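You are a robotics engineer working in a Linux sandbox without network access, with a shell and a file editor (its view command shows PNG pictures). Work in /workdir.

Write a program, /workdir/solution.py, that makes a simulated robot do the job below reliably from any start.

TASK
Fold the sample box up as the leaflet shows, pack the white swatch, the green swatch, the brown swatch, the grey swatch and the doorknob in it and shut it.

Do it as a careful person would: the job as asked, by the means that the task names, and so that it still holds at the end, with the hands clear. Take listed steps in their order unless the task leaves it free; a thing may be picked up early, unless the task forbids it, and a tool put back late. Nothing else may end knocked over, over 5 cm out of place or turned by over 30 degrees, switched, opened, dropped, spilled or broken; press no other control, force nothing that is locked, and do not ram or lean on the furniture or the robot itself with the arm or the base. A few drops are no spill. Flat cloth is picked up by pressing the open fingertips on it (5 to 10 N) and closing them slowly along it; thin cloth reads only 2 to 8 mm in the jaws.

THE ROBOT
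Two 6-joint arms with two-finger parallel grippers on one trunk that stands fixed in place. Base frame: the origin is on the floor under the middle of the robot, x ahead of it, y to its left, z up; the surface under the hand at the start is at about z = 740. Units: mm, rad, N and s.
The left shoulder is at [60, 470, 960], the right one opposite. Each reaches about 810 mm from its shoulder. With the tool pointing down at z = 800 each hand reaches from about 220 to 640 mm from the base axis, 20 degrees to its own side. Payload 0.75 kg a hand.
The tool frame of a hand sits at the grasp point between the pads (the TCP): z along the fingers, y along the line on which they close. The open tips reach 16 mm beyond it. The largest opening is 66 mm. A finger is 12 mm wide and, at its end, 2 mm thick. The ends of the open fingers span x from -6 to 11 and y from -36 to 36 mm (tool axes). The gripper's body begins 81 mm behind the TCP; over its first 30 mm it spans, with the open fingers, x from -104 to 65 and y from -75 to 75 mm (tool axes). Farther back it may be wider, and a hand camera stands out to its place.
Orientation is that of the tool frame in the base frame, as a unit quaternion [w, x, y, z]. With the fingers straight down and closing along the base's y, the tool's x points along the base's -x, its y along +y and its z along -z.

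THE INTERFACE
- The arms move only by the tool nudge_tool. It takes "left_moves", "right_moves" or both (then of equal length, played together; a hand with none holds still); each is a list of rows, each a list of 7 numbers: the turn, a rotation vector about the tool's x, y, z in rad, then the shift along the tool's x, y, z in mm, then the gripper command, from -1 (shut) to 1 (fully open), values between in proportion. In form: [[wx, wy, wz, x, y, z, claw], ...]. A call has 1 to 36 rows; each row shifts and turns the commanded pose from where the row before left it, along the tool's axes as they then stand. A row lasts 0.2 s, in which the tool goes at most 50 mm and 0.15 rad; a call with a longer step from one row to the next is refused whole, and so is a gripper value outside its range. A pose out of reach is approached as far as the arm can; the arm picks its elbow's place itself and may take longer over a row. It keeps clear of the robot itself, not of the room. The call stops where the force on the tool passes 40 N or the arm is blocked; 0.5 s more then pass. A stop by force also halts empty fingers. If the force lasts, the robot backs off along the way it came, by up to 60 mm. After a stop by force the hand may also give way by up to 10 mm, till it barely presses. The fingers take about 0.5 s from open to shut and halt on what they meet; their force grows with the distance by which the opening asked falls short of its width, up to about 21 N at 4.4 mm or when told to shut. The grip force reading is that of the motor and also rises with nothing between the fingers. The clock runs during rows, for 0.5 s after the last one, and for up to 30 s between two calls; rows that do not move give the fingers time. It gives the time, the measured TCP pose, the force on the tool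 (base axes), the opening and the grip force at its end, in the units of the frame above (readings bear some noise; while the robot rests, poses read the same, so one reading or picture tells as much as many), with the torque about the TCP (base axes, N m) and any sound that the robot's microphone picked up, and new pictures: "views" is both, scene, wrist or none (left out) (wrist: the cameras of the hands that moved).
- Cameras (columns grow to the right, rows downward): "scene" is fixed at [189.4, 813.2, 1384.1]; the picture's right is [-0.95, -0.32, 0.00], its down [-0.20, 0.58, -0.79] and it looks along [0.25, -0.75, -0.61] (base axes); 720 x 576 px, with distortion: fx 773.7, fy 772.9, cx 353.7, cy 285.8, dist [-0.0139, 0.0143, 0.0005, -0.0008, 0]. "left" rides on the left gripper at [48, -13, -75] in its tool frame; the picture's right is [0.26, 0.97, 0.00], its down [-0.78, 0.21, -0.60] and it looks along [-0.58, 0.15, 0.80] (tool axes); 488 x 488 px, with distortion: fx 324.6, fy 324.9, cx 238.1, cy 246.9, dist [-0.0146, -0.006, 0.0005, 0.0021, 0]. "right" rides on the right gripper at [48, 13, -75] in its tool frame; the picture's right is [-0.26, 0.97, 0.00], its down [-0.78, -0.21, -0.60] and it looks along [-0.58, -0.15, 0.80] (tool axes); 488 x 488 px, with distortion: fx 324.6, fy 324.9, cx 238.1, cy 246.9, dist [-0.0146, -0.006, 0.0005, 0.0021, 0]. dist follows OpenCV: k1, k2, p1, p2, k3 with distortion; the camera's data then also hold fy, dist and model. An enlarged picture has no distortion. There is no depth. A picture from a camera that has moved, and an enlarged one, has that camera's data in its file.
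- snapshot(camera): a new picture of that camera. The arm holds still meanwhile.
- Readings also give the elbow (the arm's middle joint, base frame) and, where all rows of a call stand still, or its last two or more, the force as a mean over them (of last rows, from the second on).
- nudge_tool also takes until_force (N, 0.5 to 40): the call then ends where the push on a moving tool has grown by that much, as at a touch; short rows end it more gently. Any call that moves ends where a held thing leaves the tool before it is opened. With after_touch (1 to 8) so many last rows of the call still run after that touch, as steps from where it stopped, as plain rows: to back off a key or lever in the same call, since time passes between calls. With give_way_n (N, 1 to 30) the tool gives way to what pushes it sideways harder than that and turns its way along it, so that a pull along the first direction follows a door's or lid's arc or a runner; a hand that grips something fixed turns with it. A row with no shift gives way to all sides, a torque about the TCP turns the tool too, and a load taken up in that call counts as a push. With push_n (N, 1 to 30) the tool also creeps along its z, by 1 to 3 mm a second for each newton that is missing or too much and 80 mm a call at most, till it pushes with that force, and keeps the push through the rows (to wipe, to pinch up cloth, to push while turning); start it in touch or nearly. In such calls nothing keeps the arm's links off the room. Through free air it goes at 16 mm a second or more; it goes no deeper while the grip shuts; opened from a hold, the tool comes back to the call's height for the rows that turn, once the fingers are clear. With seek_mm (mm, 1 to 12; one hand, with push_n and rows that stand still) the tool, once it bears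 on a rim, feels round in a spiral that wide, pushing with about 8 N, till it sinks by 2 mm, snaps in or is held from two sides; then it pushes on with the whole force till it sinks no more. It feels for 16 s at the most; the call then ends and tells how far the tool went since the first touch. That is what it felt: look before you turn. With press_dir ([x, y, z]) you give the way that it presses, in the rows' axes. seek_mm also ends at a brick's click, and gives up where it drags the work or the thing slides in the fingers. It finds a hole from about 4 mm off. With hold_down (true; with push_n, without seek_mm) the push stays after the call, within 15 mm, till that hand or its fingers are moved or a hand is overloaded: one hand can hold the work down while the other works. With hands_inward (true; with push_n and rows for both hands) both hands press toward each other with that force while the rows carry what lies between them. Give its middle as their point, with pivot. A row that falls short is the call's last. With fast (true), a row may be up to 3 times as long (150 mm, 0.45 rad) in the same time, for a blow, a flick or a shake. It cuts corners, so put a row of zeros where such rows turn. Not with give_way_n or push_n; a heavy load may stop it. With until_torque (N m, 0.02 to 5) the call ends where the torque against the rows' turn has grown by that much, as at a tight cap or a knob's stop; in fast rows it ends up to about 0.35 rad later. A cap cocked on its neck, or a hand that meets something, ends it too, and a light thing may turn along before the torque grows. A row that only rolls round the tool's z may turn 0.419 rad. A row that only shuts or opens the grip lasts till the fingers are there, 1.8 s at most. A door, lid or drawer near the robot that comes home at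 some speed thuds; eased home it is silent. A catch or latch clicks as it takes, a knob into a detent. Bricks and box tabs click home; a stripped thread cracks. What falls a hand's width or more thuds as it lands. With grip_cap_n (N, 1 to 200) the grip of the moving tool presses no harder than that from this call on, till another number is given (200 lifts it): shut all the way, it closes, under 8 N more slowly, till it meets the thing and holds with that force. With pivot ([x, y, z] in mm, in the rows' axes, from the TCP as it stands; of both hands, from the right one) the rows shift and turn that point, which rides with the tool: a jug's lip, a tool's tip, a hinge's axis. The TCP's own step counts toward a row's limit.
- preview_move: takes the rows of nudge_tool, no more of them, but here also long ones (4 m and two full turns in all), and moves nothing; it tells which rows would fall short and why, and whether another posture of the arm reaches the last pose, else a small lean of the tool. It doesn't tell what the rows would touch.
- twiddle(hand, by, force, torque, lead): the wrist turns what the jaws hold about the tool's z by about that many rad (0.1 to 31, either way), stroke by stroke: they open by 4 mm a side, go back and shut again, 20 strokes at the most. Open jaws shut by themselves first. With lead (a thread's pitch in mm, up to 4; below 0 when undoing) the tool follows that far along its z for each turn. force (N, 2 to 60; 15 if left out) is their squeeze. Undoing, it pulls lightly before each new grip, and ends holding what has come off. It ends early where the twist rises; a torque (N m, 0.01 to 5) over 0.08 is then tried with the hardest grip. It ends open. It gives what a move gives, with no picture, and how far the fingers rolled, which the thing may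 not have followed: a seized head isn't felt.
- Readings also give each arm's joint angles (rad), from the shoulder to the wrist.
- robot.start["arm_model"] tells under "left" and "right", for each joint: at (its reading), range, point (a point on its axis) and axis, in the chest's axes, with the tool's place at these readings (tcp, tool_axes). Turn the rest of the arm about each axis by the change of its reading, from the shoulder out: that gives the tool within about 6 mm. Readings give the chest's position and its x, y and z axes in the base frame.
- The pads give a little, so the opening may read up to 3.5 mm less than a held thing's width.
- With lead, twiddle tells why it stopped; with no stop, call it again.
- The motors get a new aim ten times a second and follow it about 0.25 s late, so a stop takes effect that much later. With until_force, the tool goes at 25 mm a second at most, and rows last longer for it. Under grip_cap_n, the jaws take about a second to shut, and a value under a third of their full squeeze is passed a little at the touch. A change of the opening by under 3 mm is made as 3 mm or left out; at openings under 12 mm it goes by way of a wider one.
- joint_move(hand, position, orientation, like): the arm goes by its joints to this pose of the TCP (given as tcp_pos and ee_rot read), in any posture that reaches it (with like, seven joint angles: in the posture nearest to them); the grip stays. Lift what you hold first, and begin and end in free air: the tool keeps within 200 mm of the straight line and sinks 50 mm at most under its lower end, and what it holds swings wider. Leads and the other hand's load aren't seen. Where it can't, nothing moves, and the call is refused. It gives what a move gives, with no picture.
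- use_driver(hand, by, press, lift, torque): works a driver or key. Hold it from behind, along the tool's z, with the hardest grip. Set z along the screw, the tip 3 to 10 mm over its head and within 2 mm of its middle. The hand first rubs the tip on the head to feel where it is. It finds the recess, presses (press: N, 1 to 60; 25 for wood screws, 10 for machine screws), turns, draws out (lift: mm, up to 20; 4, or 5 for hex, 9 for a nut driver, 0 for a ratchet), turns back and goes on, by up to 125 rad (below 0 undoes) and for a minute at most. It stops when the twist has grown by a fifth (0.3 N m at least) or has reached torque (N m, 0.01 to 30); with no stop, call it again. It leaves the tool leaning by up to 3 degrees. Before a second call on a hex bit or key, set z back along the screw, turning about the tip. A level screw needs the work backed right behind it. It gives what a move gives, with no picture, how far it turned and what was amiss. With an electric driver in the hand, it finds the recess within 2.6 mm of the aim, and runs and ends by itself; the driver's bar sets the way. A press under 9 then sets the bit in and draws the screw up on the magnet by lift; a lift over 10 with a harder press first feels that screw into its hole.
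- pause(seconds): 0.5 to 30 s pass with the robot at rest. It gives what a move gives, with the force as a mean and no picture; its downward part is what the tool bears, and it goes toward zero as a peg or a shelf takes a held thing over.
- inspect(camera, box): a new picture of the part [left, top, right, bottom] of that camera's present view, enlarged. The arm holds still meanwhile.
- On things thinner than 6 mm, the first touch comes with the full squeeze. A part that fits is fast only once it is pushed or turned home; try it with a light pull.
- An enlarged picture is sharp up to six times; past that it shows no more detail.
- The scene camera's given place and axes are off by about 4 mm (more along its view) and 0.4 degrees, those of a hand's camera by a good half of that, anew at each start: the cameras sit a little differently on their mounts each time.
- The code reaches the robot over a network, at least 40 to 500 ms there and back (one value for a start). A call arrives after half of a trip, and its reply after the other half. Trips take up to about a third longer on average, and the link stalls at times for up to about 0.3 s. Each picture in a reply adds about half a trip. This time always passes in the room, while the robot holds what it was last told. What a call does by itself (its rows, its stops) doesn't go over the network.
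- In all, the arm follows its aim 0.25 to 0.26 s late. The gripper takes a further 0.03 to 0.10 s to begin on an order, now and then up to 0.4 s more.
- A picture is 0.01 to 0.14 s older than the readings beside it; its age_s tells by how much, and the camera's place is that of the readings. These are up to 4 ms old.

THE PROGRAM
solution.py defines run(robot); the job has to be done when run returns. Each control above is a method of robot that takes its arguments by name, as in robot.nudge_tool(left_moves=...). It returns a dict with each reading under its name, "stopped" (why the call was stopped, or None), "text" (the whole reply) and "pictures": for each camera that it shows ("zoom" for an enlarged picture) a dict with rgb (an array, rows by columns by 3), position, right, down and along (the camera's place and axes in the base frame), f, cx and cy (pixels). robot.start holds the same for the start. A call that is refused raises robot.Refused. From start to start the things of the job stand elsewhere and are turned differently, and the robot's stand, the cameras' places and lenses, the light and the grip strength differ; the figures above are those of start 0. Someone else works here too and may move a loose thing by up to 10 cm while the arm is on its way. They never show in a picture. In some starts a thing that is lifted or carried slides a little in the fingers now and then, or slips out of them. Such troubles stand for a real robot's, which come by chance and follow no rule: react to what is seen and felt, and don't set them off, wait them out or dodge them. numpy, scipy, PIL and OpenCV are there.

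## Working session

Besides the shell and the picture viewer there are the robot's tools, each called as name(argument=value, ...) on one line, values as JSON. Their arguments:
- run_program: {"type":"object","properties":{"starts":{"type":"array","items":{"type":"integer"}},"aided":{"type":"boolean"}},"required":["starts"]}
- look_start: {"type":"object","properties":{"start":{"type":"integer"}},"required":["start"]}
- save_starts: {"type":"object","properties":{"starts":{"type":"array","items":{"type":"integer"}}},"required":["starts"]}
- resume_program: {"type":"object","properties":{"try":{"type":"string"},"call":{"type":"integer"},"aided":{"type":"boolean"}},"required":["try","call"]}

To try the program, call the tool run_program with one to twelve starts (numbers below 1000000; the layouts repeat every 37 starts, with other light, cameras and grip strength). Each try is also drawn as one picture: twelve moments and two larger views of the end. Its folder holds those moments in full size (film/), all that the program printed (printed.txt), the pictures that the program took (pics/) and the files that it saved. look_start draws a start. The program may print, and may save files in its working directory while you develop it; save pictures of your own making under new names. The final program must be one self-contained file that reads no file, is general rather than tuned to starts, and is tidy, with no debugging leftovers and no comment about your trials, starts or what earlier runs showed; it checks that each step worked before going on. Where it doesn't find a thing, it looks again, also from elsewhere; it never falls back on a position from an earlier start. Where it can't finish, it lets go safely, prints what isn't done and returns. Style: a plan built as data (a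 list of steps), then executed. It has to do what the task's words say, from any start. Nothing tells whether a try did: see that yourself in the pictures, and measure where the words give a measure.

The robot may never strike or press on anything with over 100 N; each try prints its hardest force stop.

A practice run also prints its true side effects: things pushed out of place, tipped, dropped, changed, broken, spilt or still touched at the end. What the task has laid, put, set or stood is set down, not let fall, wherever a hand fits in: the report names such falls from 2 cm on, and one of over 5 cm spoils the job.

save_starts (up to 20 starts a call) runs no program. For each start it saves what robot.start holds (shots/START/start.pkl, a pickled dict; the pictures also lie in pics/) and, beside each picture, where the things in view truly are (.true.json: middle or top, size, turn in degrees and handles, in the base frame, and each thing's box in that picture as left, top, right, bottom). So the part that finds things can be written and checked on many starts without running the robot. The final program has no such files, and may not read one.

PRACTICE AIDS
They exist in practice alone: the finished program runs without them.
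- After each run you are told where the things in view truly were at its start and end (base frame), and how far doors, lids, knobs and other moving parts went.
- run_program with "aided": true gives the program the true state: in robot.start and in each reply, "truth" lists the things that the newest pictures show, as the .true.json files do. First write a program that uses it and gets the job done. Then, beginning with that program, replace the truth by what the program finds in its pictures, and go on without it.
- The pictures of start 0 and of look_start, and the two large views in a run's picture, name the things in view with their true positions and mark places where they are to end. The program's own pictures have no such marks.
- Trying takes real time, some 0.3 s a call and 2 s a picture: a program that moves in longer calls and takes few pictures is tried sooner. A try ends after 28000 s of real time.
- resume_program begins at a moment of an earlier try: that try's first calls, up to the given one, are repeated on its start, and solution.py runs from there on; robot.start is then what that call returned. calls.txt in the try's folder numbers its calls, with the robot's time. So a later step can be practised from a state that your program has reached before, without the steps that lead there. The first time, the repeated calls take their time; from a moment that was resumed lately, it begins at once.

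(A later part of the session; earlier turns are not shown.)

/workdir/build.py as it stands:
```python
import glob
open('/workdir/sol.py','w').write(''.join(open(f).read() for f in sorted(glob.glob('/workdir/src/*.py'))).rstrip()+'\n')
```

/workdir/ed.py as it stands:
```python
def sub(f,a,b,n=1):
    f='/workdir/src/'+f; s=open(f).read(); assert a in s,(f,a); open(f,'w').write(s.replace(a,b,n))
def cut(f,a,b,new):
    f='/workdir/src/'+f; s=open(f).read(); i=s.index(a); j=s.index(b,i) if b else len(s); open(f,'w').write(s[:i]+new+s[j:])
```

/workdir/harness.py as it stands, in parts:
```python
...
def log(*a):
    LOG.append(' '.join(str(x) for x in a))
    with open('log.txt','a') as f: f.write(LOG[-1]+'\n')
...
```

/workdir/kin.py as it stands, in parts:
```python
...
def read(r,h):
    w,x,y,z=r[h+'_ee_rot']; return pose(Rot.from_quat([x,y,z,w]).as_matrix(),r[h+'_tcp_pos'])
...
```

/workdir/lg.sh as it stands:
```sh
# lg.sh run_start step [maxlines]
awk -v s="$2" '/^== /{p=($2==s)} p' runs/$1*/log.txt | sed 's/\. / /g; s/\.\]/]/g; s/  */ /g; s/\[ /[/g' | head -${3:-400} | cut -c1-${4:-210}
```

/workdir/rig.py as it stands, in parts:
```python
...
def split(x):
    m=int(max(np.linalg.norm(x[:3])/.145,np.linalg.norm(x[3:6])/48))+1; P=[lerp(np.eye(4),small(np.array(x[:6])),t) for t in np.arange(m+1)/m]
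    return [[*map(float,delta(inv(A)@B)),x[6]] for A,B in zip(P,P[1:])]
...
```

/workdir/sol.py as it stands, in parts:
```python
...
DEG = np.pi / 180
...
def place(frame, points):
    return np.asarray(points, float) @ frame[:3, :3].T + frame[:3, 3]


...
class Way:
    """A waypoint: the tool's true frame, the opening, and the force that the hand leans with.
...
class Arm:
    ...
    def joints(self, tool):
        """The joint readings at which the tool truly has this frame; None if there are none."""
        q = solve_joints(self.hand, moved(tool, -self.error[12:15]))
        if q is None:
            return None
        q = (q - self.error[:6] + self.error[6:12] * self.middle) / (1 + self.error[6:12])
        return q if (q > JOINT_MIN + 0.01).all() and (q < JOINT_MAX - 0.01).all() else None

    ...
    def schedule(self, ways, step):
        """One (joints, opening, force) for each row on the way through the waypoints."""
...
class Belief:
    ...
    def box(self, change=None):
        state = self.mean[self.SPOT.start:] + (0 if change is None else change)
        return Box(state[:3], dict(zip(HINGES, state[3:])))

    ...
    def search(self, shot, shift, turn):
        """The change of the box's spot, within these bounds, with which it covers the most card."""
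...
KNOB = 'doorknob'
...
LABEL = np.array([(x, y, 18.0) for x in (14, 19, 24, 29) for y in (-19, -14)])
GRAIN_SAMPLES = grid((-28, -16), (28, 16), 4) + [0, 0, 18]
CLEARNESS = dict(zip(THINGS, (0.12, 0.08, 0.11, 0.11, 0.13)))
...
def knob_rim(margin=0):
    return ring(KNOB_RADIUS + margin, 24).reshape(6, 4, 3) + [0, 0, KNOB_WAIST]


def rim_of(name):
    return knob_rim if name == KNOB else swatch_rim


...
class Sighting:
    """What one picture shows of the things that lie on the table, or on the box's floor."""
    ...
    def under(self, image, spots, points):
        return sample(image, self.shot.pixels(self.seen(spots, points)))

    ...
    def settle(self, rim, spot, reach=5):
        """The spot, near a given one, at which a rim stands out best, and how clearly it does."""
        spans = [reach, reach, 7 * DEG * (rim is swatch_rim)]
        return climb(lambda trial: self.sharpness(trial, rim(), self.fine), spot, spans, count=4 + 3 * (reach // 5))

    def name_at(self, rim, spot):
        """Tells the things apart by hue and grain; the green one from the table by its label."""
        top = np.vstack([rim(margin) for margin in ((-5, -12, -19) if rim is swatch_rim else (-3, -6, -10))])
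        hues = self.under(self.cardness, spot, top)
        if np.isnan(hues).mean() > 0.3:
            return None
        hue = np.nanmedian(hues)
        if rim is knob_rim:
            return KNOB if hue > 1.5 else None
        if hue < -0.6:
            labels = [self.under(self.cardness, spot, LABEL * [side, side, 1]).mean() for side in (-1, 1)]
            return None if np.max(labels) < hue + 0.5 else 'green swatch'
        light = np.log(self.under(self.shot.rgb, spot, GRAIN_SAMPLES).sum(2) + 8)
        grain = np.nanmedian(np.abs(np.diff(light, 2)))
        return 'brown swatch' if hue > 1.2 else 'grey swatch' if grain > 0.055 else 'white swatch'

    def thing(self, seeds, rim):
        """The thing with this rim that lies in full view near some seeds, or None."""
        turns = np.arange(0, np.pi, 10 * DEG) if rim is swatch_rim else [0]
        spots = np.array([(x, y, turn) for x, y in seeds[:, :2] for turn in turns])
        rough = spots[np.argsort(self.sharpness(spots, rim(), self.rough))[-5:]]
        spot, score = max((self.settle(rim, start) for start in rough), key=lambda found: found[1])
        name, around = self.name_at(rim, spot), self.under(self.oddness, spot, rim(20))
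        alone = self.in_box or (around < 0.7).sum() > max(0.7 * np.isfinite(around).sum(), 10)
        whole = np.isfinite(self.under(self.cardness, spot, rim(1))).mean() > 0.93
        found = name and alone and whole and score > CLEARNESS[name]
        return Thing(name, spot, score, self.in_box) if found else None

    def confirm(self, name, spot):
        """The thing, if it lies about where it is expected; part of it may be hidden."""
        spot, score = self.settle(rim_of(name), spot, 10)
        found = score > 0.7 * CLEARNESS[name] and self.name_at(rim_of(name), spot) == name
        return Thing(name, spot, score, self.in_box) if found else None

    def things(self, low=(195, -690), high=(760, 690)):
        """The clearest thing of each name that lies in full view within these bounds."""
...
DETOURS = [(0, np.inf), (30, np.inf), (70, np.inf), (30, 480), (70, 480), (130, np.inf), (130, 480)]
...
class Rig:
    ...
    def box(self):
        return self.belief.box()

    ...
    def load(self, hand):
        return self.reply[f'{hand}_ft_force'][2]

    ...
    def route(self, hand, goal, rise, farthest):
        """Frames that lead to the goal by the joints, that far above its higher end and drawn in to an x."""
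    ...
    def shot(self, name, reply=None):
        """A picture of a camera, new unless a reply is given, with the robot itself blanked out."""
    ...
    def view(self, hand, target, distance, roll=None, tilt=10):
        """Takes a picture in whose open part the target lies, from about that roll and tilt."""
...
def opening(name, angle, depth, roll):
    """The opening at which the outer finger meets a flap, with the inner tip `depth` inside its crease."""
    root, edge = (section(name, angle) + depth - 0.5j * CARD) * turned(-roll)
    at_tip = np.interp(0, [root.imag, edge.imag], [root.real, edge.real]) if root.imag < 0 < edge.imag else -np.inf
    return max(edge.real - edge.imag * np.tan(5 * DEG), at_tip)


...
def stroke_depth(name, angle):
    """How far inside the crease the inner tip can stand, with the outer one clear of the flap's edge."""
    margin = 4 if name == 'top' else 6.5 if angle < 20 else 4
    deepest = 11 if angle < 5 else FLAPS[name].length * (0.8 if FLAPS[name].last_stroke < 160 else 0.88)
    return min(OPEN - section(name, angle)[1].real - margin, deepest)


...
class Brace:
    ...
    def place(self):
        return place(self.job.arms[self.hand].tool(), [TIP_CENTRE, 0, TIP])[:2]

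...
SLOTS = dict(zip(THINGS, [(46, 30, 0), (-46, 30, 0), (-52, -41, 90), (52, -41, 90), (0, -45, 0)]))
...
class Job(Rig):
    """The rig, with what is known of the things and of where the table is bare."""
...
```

```bash
cd /workdir; cat > c5.py <<'E'
from dbg import *
import sol,re
def feats(S,sp):
    top=np.vstack([knob_rim(m) for m in (-3,-6,-10)]); hues=S.under(S.cardness,sp,top)
    return 'hue %.2f nan %.2f'%(np.nanmedian(hues),np.isnan(hues).mean())
for f in sorted(glob.glob('runs/074*/log.txt')+glob.glob('runs/068*/log.txt')):
    run=f.split('/')[1]
    for l in open(f):
        m=re.search(r'confirm#(\d+)',l)
        if not m: continue
        try: d=load(run,int(m.group(1)))
        except Exception as e: continue
        in_box,name,spot=d['extra']
        if not in_box: continue
        if not hasattr(d['belief'],'grey'): continue
        S=Sighting(d['belief'],d['shot'],True)
        if name==KNOB:
            sp,sc=S.settle(knob_rim,spot,10); print(run[-3:],name[:5],'%.3f'%sc,feats(S,sp))
        if name.startswith('gre'):
            b=d['belief'].box(); u,v,yaw=SLOTS[KNOB]; e=np.r_[place(b.frame,[u,v,0])[:2],0]
            sp,sc=S.settle(knob_rim,e,10); print(run[-3:],'EMPTY','%.3f'%sc,feats(S,sp))
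E
python3 c5.py 2>&1| sort -k2,2 | sed 's/\. / /g; s/  */ /g' | paste - - - | cut -c1-150
```

```text
 return 'hue %.2f nan %.2f'%(np.nanmedian(hues),np.isnan(hues).mean())	100 EMPTY 0.025 hue nan nan 1.00	100 EMPTY 0.105 hue -0.01 nan 0.00
101 EMPTY 0.018 hue 0.70 nan 0.47	101 EMPTY 0.018 hue 0.94 nan 0.00	104 EMPTY 0.023 hue 0.93 nan 0.35
104 EMPTY 0.097 hue 0.05 nan 0.00	106 EMPTY 0.012 hue 0.97 nan 0.00	106 EMPTY 0.018 hue 0.86 nan 0.99
109 EMPTY 0.010 hue 0.94 nan 0.00	109 EMPTY 0.018 hue 0.87 nan 0.21	111 EMPTY 0.021 hue 0.48 nan 0.00
111 EMPTY 0.026 hue 0.72 nan 0.49	112 EMPTY 0.023 hue 0.64 nan 0.79	114 EMPTY 0.018 hue 0.94 nan 0.00
114 EMPTY 0.019 hue nan nan 1.00	116 EMPTY 0.020 hue 0.05 nan 0.12	117 EMPTY 0.025 hue 0.63 nan 0.07
117 EMPTY 0.027 hue 0.67 nan 0.00	118 EMPTY 0.013 hue 1.12 nan 0.00	118 EMPTY 0.019 hue 0.79 nan 0.46
119 EMPTY 0.021 hue 0.71 nan 0.12	119 EMPTY 0.023 hue 0.58 nan 0.00	122 EMPTY 0.022 hue 0.53 nan 0.75
/workdir/c5.py:5: RuntimeWarning: All-NaN slice encountered	101 doork 0.192 hue 2.84 nan 0.00	106 doork 0.149 hue 2.69 nan 0.00
109 doork 0.165 hue 2.70 nan 0.00	111 doork 0.205 hue 2.12 nan 0.00	114 doork 0.160 hue 2.86 nan 0.00
117 doork 0.170 hue 3.28 nan 0.00	118 doork 0.154 hue 2.93 nan 0.00	119 doork 0.237 hue 2.27 nan 0.00
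```

```bash
cd /workdir; grep -n "CLEARNESS" src/*.py
```

```text
src/d_things.py:10:CLEARNESS = dict(zip(THINGS, (0.12, 0.08, 0.11, 0.11, 0.13)))
src/d_things.py:98:        found = name and alone and whole and score > CLEARNESS[name]
src/d_things.py:104:        found = score > 0.7 * CLEARNESS[name] and self.name_at(rim_of(name), spot) == name
```

```bash
cd /workdir; cat > p1.py <<'E'
from ed import *
cut('d_things.py','    def name_at(','    def thing(','''    def on_label(self, image, spot):
        """The higher of an image's means at the two corners where a swatch may have its label."""
        return np.max([self.under(image, spot, LABEL * [side, side, 1]).mean() for side in (-1, 1)])

    def name_at(self, rim, spot):
        """Tells the things apart by hue and grain, and by their labels from a ground of the same hue."""
        top = np.vstack([rim(margin) for margin in ((-5, -12, -19) if rim is swatch_rim else (-3, -6, -10))])
        hues = self.under(self.cardness, spot, top)
        if np.isnan(hues).mean() > 0.3:
            return None
        hue = np.nanmedian(hues)
        if rim is knob_rim:
            return KNOB if hue > 1.5 else None
        if hue < -0.6:
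            return None if self.on_label(self.cardness, spot) < hue + 0.5 else 'green swatch'
        light = np.log(self.shot.rgb.sum(2) + 8)
        shades = self.under(light, spot, GRAIN_SAMPLES)
        if self.in_box and hue > 0.3:
            return 'brown swatch' if self.on_label(light, spot) > np.nanmedian(shades) + 0.35 else None
        grain = np.nanmedian(np.abs(np.diff(shades, 2)))
        return 'brown swatch' if hue > 1.2 else 'grey swatch' if grain > 0.055 else 'white swatch'

''')
sub('d_things.py','score > CLEARNESS[name]\n','score > CLEARNESS[name] * (0.65 if self.in_box else 1)\n')
sub('d_things.py','''lies about where it is expected; part of it may be hidden."""''','''lies about where it is expected; in the box's shade its outline has to do."""''')
sub('d_things.py','''        found = score > 0.7 * CLEARNESS[name] and self.name_at(rim_of(name), spot) == name
''','''        if self.in_box:
            found = score > 0.45 * CLEARNESS[name]
        else:
            found = score > 0.7 * CLEARNESS[name] and self.name_at(rim_of(name), spot) == name
''')
E
python3 p1.py; python3 build.py
cat > c5.py <<'E'
from dbg import *
import sol,re
for s in (112,116,122):
    run='074_start%d'%s; txt=open(glob.glob('runs/%s*/log.txt'%run)[0]).read(); txt=txt[txt.index('== 22'):]
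    n=0
    for m in re.finditer(r'things#(\d+)',txt):
        d=load(run,int(m.group(1))); in_box,a=d['extra']
        if not in_box: continue
        n+=1
        if n>7: break
        r=Sighting(d['belief'],d['shot'],True).things(*a)
        print(s,m.group(1),'; '.join('%s %.2f %s'%(t.name[:5],t.score,(t.spot[:2]-d['truth'][t.name]['centre'][:2]).round()) for t in r.values()))
E
python3 c5.py; grep -h -B6 -m1 "cannot follow" runs/074_start120/log.txt runs/074_start123/log.txt | cut -c1-220
```

```text
112 141 white 0.23 [ 4. -4.]; brown 0.16 [ 3. -3.]
112 144 green 0.24 [ 5. -3.]; white 0.25 [ 3. -4.]
112 146 white 0.22 [ 4. -4.]; brown 0.14 [ 3. -3.]
112 148 
112 150 
112 152 
112 154 
116 122 
116 130 brown 0.16 [ 3. -3.]
116 133 green 0.19 [ 3. -4.]; white 0.25 [ 3. -5.]; grey  0.08 [-51. 490.]
116 135 brown 0.13 [ 3. -5.]
116 137 
116 139 
116 141 
122 125 white 0.21 [-6. -3.]; brown 0.14 [-5. -1.]; green 0.13 [10. -1.]
122 128 green 0.22 [-5. -1.]; white 0.25 [-6. -3.]; grey  0.08 [ 50. 378.]
122 130 grey  0.08 [ 60. 359.]; white 0.20 [-7. -3.]; brown 0.13 [-6. -2.]
122 132 
122 134 
122 136 
122 138 
   travel:1086<view:1136 l c324 tip[-59. 106. 169.] e[-1.  1.  1.] w66.1 f[ 1. -1.  3.]  
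    see#76 l none n29 w0 [-0.7 -2.5  0.1] 
   choice view:1135<check:1170 l (20, 60, 340) c4
   travel:1086<view:1136 l c326 tip[-43.  48. 261.] e[-0. -3. -2.] w66.1 f[-6. 13. -4.]  
    see#77 l ok n45 w0 [ 0.2 -1.5  0.3] 
   travel:1086<approach:1185 l c327 tip[-44.  47. 261.] e[-0. -3. -2.] w66.1 f[-6. 13. -4.]  
!!! Trying to prise up the inner wall: the left arm cannot follow its path. schedule:393<move:966<travel:1086<approach:1185<prise_top:1488<carry_out:2216 c327
--
   press:997<land:1004 r c288 tip[  0. 123.   4.] e[-0.  0. -0.] w0.0 f[10. 12. 22.]  
   travel:1086<approach:1179 l c290 tip[-25. 201.  70.] e[ 0.  2. -1.] w50.1 f[-2.  1.  4.]  
    see#71 l NO n21 w9 [-4.8 -0.8  0.2] 
    see#72 l none n22 w8 [-4.8 -0.8  0.2] 
   choice view:1135<check:1170 l (20, 0, 340) c4
   travel:1086<view:1136 l c292 tip[-25. 201.  70.] e[ 0.  2. -1.] w50.1 f[-2.  1.  4.] box(405,-6,0,t0) nS=79 fS=75 nFE=77 fFE=77 nBE=91 fBE=91 T=9 
!!! Trying to prise up the inner wall: the left arm cannot follow its path. schedule:393<move:966<travel:1086<view:1136<check:1170<approach:1181<prise_top:1488<carry_out:2216 c292
```

```bash
cd /workdir; cat > p1.py <<'E'
from ed import *
sub('d_things.py','''        found = name and alone and whole and score > CLEARNESS[name] * (0.65 if self.in_box else 1)
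''','''        on_its_hue = self.in_box and name == 'brown swatch'
        found = name and alone and whole and score > CLEARNESS[name] * (0.65 if on_its_hue else 1)
''')
E
python3 p1.py; python3 build.py
cat > c6.py <<'E'
from dbg import *
import sol
d=load('074_start123',72); B=d['belief']
job=Job.__new__(Job); job.belief=B; job.arms=B.arms; job.engaged={'right'}; job.carrier=None; job.reply={'left_width':50,'right_width':0}
arm=job.arms['left']; print('q',arm.q/DEG, 'err',arm.error[:6]/DEG)
def travel(hand,goal,width=None):
    print('goal',arm.joints(goal)/DEG)
    for det in DETOURS:
        fr=job.route(hand,goal,*det)
        try: arm.schedule([Way(f) for f in fr],40); ok=True
        except Trouble: ok=False
        print(det,ok,len(fr),[None if arm.joints(f) is None else (arm.joints(f)/DEG).round().tolist() for f in fr[:2]])
    raise SystemExit
job.travel=travel
job.view('left',place(job.box.frame,[0,0,30]),280,0)
E
python3 c6.py; cat dry2.py | head -80; cat dryall.sh
```

```text
q [ -18.3   24.2  125.7  -87.4   45.3 -128.6] err [-1.5  0.3  0.   4.5  0.7 -0.8]
goal [-51.8  32.6  49.9  -4.6  93.9   2.1]
(0, inf) True 13 [[-21.0, 25.0, 119.0, -81.0, 49.0, -119.0], [-24.0, 26.0, 114.0, -74.0, 53.0, -109.0]]
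(30, inf) True 15 [[-18.0, 24.0, 125.0, -87.0, 46.0, -129.0], [-21.0, 25.0, 119.0, -81.0, 50.0, -119.0]]
(70, inf) True 15 [[-18.0, 24.0, 125.0, -87.0, 46.0, -129.0], [-21.0, 25.0, 119.0, -81.0, 49.0, -119.0]]
(30, 480) True 15 [[-18.0, 24.0, 125.0, -87.0, 46.0, -129.0], [-21.0, 25.0, 119.0, -81.0, 50.0, -119.0]]
(70, 480) True 15 [[-18.0, 24.0, 125.0, -87.0, 46.0, -129.0], [-21.0, 25.0, 119.0, -81.0, 49.0, -119.0]]
(130, inf) False 18 [[-18.0, -6.0, 93.0, -52.0, 75.0, 166.0], [-21.0, -3.0, 91.0, -49.0, 77.0, 155.0]]
(130, 480) False 18 [[-18.0, -6.0, 93.0, -52.0, 75.0, 166.0], [-21.0, -3.0, 91.0, -49.0, 77.0, 155.0]]
"""kinematic dry run of the whole plan with a perfect robot"""
import sys,time,traceback
from dbg import *
import sol
class Robot:
    class Refused(Exception): pass
    def __init__(s,st): s.start=st
class Dry(Job):
    def __init__(s,n,verbose):
        st,tr=start(n); super().__init__(Robot(st)); s.v=verbose; s.t=0; s.fake=2; s.worst={}
        b=tr['sample box']; s.belief.mean[Belief.SPOT]=*b['centre'][:2],(b['yaw']%360-180)*DEG; s.belief.gauged=True
        rs=np.random.RandomState(n)
        for a in s.arms.values():
            a.error[:6]=rs.randn(6)*Arm.SPREAD[:6]*.8; a.q=a.target=a.joints(HOME[a.hand])
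        s.true={k:Thing(k,np.r_[tr[k]['centre'][:2],tr[k]['yaw']*DEG] if k in tr else np.array([330,-400,0.]),1,False) for k in THINGS}
        y=b['centre'][1]; s.bare=(TABLE_SPOTS[:,1]<y+600)&(TABLE_SPOTS[:,1]>y-705)&(TABLE_SPOTS[:,0]>b['centre'][0]-200)
    def width(s,h):
        w=s.arms[h].width
        if sys._getframe(1).f_code.co_name=='stroke': return w+8 if 0<w<58 else max(w,s.fake)
        return w if w>0 else s.fake
    def wait(s,t): s.t+=t
    def move(s,hand,*ways,step=30,hold=1,free=False,grip=200):
        a=s.arms[hand]; plan=a.schedule([as_way(w) for w in ways],step); s.t+=.2*(len(plan)+hold)+.8; ob=s.body(OTHER[hand])
        for q,w,f in plan[::2]+plan[-1:]:
            B=body(a,a.tool(q),q,max(w,0))
            for k,g in (('room',room(B,700)),('arm',gap(B,ob)),('thing',gap(B,s.others(s.cur)))): s.worst[k]=min(s.worst.get(k,99),g)
        a.q=a.target=plan[-1][0]; a.width,a.force=plan[-1][1:]
    def shot(s,n): return None
    def look(s,h): return True
    def find_box(s): [s.park(h) for h in HANDS]
    def locate(s,*n): s.things.update({k:s.true[k] for k in n if k not in s.things})
    def notice(s,sh): pass
    def confirm(s,hand,name,spot,in_box): s.true[name]=s.things[name]=Thing(name,np.array(spot),1,in_box)
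    def choose(s,*a,**k):
        c=super().choose(*a,**k)
        if s.v and s.cur is None: s.notes.append('%s%s c%.0f'%(c.hand[0],tuple(x if isinstance(x,str) else round(float(x)) for x in c.option),c.cost))
        return c
cc=sol.choose_carry
def choose_carry(job,name,goals,into):
    r=cc(job,name,goals,into); job.notes.append('%s %s -> %s'%(r[0][0],tuple(int(x) for x in r[1]),(np.array(r[2])*[1,1,1/DEG]).round())); return r
sol.choose_carry=choose_carry
def dry(n,verbose,upto=99):
    j=Dry(n,verbose); t0=time.time()
    for st in PLAN[1:upto]:
        j.worst={}; j.notes=[]; j.cur=None; j.fake=8; t=j.t; c0=time.time()
        try:
            if st.done and st.done(j,*st.arguments): continue
            if st.action is lock_front: j.clicks=2
            if st.station: bring_box(j,st.station)
            if st.action in (make_way,pack): j.cur=st.arguments[0]; j.fake=30 if j.cur==KNOB else 49
            st.action(j,*st.arguments)
        except Trouble as e:
            print(n,'FAIL',st.title,e,[f.name for f in traceback.extract_tb(e.__traceback__)][1:],j.notes); 
            if st.action not in (make_way,pack): return
        w=j.worst; bad=w and (w['room']<-9 or w['arm']<5 or w['thing']<0)
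        if (verbose and j.t>t) or bad: print(n,st.title[:28],'%.0fs cpu%.1f'%(j.t-t,time.time()-c0),{k:round(v) for k,v in w.items() if v<20},'; '.join(j.notes))
    print(n,'total %.0f s, cpu %.0f'%(j.t,time.time()-t0))
if __name__=='__main__':
    v=sys.argv[1]=='v'
    for n in sys.argv[3:]: dry(int(n),v,int(sys.argv[2]))
export OMP_NUM_THREADS=1 OPENBLAS_NUM_THREADS=1
python3 dry2.py ${1:-q} ${2:-99} $(seq 0 18) > /tmp/dryA.txt 2>&1 &
python3 dry2.py ${1:-q} ${2:-99} $(seq 19 36) > /tmp/dryB.txt 2>&1; wait; cat /tmp/dryA.txt /tmp/dryB.txt
```

```bash
cd /workdir; bash lg.sh 074_start113 8 200 190 | grep -vE "press:|land:|leave:|travel:" | tail -32; python3 strokes.py 074 | grep -i "far s\|fS" | head -50
```

```text
 slide:1295<bring_box:1308 l c141 tip[-135 -48 27] e[-0 0 1] w1.9 f[-3 10 2] box(391,70,10,t0) nS=78 
 slide:1297<bring_box:1308 l c142 tip[-112 -21 84] e[-0 -1 -1] w32.6 f[1 0 -6] 
 see#44 l ok n80 w0 [1.8 0.6 -0 ] 
 choice choose_crease:1438<crease_flap:1443 l (-60, 0, -1) c3
 see#45 l ok n65 w0 [4.4 0.6 -0.1] 
 stroke:1394<crease_flap:1452 l c146 tip[131 61 13] e[0 1 -0] w66.0 f[-11 7 2] 
 stroke:1406<crease_flap:1452 l c151 tip[130 59 3] e[3 0 -0] w56.8 f[1 -1 13] box(392,71,10,t0) 
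 stroke:1410<crease_flap:1452 l c152 tip[125 61 13] e[-0 2 -1] w54.7 f[11 -3 20] box(389,71,10,t0) fS=22 
 wait 3 c153 w54.7 66.0 
 stroke:1417<crease_flap:1452 l c154 tip[129 60 6] e[0 1 -1] w65.8 f[-9 7 12] box(388,70,10,t0) fS=7 
 see#46 l ok n33 w0 [3.6 -0.1 0.4] 
 stroke:1394<crease_flap:1452 l c157 tip[132 58 22] e[1 -2 -0] w65.7 f[-12 8 2] 
 stroke:1406<crease_flap:1452 l c162 tip[127 61 4] e[-0 0 0] w59.6 f[10 -6 11] 
 stroke:1410<crease_flap:1452 l c163 tip[117 63 22] e[-1 1 -0] w52.5 f[8 -1 22] box(386,70,11,t0) fS=54 
 wait 3 c164 w52.6 66.0 
 stroke:1417<crease_flap:1452 l c165 tip[130 62 6] e[1 1 0] w65.2 f[-5 5 10] box(386,70,11,t0) fS=27 
 see#47 l ok n32 w0 [2.7 -0.7 -0.1] fS 30/27~5
 stroke:1394<crease_flap:1452 l c168 tip[122 61 45] e[-0 1 3] w65.6 f[12 -9 -3] 
 stroke:1406<crease_flap:1452 l c173 tip[120 62 5] e[1 0 0] w60.0 f[8 -6 10] box(384,70,11,t0) fS=28 
 stroke:1410<crease_flap:1452 l c174 tip[110 63 20] e[14 1 8] w42.0 f[13 -2 22] box(376,67,12,t0) fS=72 
 wait 1 c175 w42.0 66.0 
 ! stop: stopped in row 2 (left hand): the held thing left the tool; the commanded pose is now the measured one
 stroke:1417<crease_flap:1452 l c178 tip[133 57 6] e[-2 -4 0] w66.0 f[-8 4 9] box(379,65,12,t0) fS=34 
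 stroke:1421<crease_flap:1452 l c180 tip[98 56 80] e[-0 -1 4] w66.0 f[12 -8 -2] 
 see#48 l ok n42 w1 [12.3 4 -0.6] fS 59/34~5
 stroke:1394<crease_flap:1452 l c182 tip[105 60 65] e[1 0 4] w66.0 f[-10 7 2] 
 stroke:1406<crease_flap:1452 l c187 tip[104 61 5] e[1 0 -0] w60.3 f[7 -5 12] box(378,63,12,t0) fS=41 
 stroke:1410<crease_flap:1452 l c188 tip[96 63 23] e[15 2 11] w41.2 f[1 4 27] box(366,58,14,t0) fS=65 
 wait 5 c189 w41.1 66.0 
 stroke:1417<crease_flap:1452 l c190 tip[118 57 6] e[-3 -4 -0] w65.8 f[-9 5 10] box(369,57,12,t0) fS=39 
 stroke:1421<crease_flap:1452 l c192 tip[84 57 82] e[1 0 2] w65.7 f[11 -9 -3] 
 see#49 l ok n38 w0 [23.3 7.8 0.1] fS 77/39~2
   nS/fS l(-60,0,-1): [w59>57 e0,1 23>8] [w58>51 e2,1 54>28] [w58>39 e14,2 78>46] [w57>24 e-2,0 124 !!the left hand met some
   nS/fS l(-60,0,-1): [w58>27 e5,2 130>77]
   nS/fS l(60,0,1): [w58>57 e0,0 24>8] [w61>55 e1,0 58>30] [w61>17 e2,-0 126>70]
   fS l(-60,0,-1): [w57>55 e-0,2 22>7] [w60>52 e-1,1 54>27] [w60>42 e14,1 72>34] [w60>41 e15,2 65>39]
   nS/fS r(-72,0,1): [w59>50 e3,1 4>4] [w57>56 e-0,0 28>11] [w57>52 e1,1 59>31] [w58>16 e2,1 123>68]
   fS l(-60,0,-1): [w58>49 e-4,1 4>4] [w58>56 e-0,1 29>11] [w58>52 e1,1 60>31] [w59>16 e-0,0 124>69] [w58>29 e8,0 127>75]
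   nS/fS r(-72,-24,-1): [w61>54 e3,0 0>0] [w59>51 e3,-0 0>0] [w57>50 e2,-0 0>0] [w59>54 e1,-0 0>0] [w59>53 e2,0 0>0] [w60>52 e3,0 0>0] !!the near side does not
   nS/fS r(-72,-30,-1): !!the near side does not !!neither side wall can  !!neither side wall can  !!neither side wall can  !!raise the first side w
   nS/fS l(-20,0,-1): [w59>57 e-1,2 24>8] [w60>53 e-1,2 58>30] [w60>17 e-0,1 123>68] [w59>27 e2,1 133>78]
   nS/fS l(72,0,-1): [w57>56 e-1,1 24>8] [w57>52 e-0,1 57>30] [w59>17 e0,0 122>66]
   fS l(-60,0,-1): [w61>51 e-6,0 2>2] [w56>55 e-2,1 26>9] [w62>54 e-2,1 59>31] [w60>17 e-0,-1 123>67] [w61>28 e3,-0 131>76]
   nS/fS l(-40,0,-1): [w58>56 e-3,2 23>8] [w58>51 e-1,2 54>27] [w18>18 e2,0 120>67] [w60>28 e5,0 130>77]
   nS/fS l(-20,0,-1): [w60>58 e-2,1 24>8] [w60>52 e-1,1 55>28] [w17>17 e1,-0 119>66] [w58>26 e3,0 130>75]
   nS/fS l(72,0,-1): [w57>56 e-2,-1 24>8] [w59>54 e1,-0 58>30] [w59>17 e0,-1 122>68]
   fS l(-60,0,-1): [w59>58 e-3,1 24>9] [w61>55 e-1,1 59>31] [w16>16 e-1,-0 122>70] [w58>27 e3,0 133>78]
   nS/fS r(60,18,1): [w62>49 e-3,-2 0>0] [w62>48 e-2,-0 0>0] [w58>57 e2,-1 23>8] [w59>54 e-0,-1 58>30] !!the right hand did not
   nS/fS r(60,12,1): [w59>22 e-3,1 125>68] [w60>26 e1,1 135>78]
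   nS/fS l(0,0,-1): [w58>56 e-0,-0 24>8] [w58>52 e-1,-0 58>30] [w59>16 e1,-1 121>66] [w60>27 e3,-0 131>76]
   nS/fS r(-72,-18,1): [w58>56 e-4,-1 24>8] [w59>53 e1,-2 59>31] [w61>18 e3,1 125>70]
   fS l(-60,0,-1): [w60>59 e-2,-0 25>9] [w59>53 e-2,-0 58>30] [w60>42 e11,-0 107>49] [w62>19 e8,1 127>74]
```

```bash
cd /workdir; python3 strokes.py 074 | grep -v "fS\|nS" | cut -c1-190 | head -48; python3 - <<'E'
from sol import *
for n,s,e in (('top',39,120),('top',52,122),('near wing',30,120),('near wing',67,164),('near wing',88,164),('tuck',30,120),('tuck',52,122)):
    d=stroke_depth(n,s); print(n,s,e,round(d),round(opening(n,e,d,45)))
E
```

```text
074_start112 
   T/I l(-15,0,1): [w58>24 e0,-2 109+12>59+4]
   fW r(250,0,1): [w52>46 e-5,-0 0>0] [w62>48 e-5,0 7>7] [w52>50 e-3,-1 26>10] [w59>52 e-3,0 59>31] [w60>20 e0,2 122>66] [w57>10 e5,-1 157>92]
   nW r(-250,0,1): [w50>42 e4,-1 2>2] [w50>48 e-1,-1 25>9] [w57>50 e0,-1 58>30] [w58>20 e2,-1 126>70] [w49>8 e-2,-0 164>97]
   LF r(15,0,-1): [w53>44 e-0,4 2>2] [w53>51 e-0,0 25>9] [w57>50 e-0,0 58>30] [w60>21 e-0,0 125>68]
074_start113 
074_start114 
   T/I l(-15,0,1): [w61>30 e1,0 104+14>57+5]
   fW r(250,0,1): [w53>44 e-5,-1 0>0] [w54>52 e-1,-1 23>8] [w59>51 e-1,-1 58>30] [w58>21 e-1,-1 118>64] [w57>11 e6,-2 157>92] [w41>11 e2,-1 164>97]
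   nW r(-250,0,1): [w52>50 e-1,0 23>8] [w57>51 e0,1 56>29] [w60>21 e2,1 125>69] [w53>9 e-2,1 165>98]
   LF r(15,0,1): [w52>50 e1,-1 24>8] [w60>52 e1,0 58>31] [w58>21 e1,3 125>70]
074_start115 
074_start116 
   T/I l(-15,0,1): [w54>20 e1,-2 112+10>61]
   fW r(250,0,1): [w53>52 e-4,-2 23>8] [w60>53 e-4,-0 58>30] [w59>20 e-2,1 125>69] [w54>10 e-0,0 165>97]
   nW r(-250,0,1): [w51>50 e-1,0 24>8] [w57>50 e1,0 57>30] [w59>20 e1,1 125>69] [w50>9 e-2,1 165>97]
   LF r(15,0,-1): [w53>52 e0,0 24>8] [w58>52 e1,1 57>29] [w58>18 e1,-0 124>68]
074_start117 
   T/I l(-15,0,1): [w55>24 e0,-1 105+15>56+6]
   fW r(250,0,1): [w52>51 e-1,-1 24>8] [w60>52 e-4,-2 57>30] [w20>20 e-0,-0 120>68] [w53>12 e6,0 158>92] [w39>10 e5,-0 162>96]
   nW r(-250,0,1): [w53>52 e0,0 24>8] [w56>51 e0,0 56>29] [w60>21 e2,1 127>69] [w50>10 e-3,1 164>96]
   LF r(15,0,-1): [w51>42 e0,3 0>0] [w52>51 e0,-0 24>8] [w58>51 e1,0 57>29] [w60>20 e1,-0 124>69]
074_start118 
   T/I l(-15,0,1): [w57>23 e-0,-2 112+9>61]
   fW r(250,0,1): [w52>51 e-0,-1 23>8] [w59>52 e-0,-0 58>30] [w60>44 e-5,-1 86>48] [w56>23 e-1,0 129>71] [w54>10 e3,1 163>96]
   nW r(-250,0,1): [w49>47 e-3,0 0>0] [w50>48 e-2,1 23>8] [w57>51 e1,0 56>29] [w58>43 e3,0 83>46] [w56>25 e0,1 124>69] [w52>10 e-3,1 164>96]
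   LF r(15,0,1): [w55>54 e0,0 25>9] [w59>52 e1,0 58>30] [w60>20 e1,2 128>70]
074_start119 
   T/I l(-15,0,1): [w57>23 e0,-2 112+10>60]
   fW r(250,0,1): [w51>45 e-4,-1 4>4] [w53>52 e-2,-1 24>8] [w59>51 e-2,-1 58>30] [w60>21 e-0,0 122>67] [w54>10 e3,-1 161>94]
   nW r(-250,0,1): [w52>44 e4,0 0>0] [w52>43 e4,-0 0>0] [w51>43 e4,0 0>0] [w52>43 e4,0 0>0] [w52>51 e1,0 23>8] [w58>52 e1,0 57>30] !!the near wing does not
   LF r(15,0,-1): [w54>52 e0,-1 24>8] [w58>51 e-0,0 57>29] [w59>20 e0,-0 125>68]
074_start120 
074_start121 
074_start122 
   T/I l(-15,0,1): [w58>23 e1,-2 110+12>60+4]
   fW r(250,0,1): [w52>51 e-1,-1 22>7] [w58>51 e-0,0 58>30] [w59>42 e-3,0 88>48] [w58>26 e1,2 121>52] [w59>9 e7,-1 154>90] [w38>10 e4,1 163>96]
   nW r(-250,0,1): [w51>50 e-1,-0 23>8] [w56>50 e0,-0 57>30] [w58>20 e2,-0 125>69] [w52>9 e-5,0 164>96]
   LF r(15,0,-1): [w51>50 e0,-2 23>8] [w58>52 e0,1 57>29] [w60>21 e1,-1 122>67]
074_start123 
top 39 120 16 28
top 52 122 24 32
near wing 30 120 24 27
near wing 67 164 37 12
near wing 88 164 37 12
tuck 30 120 24 27
tuck 52 122 34 33
```

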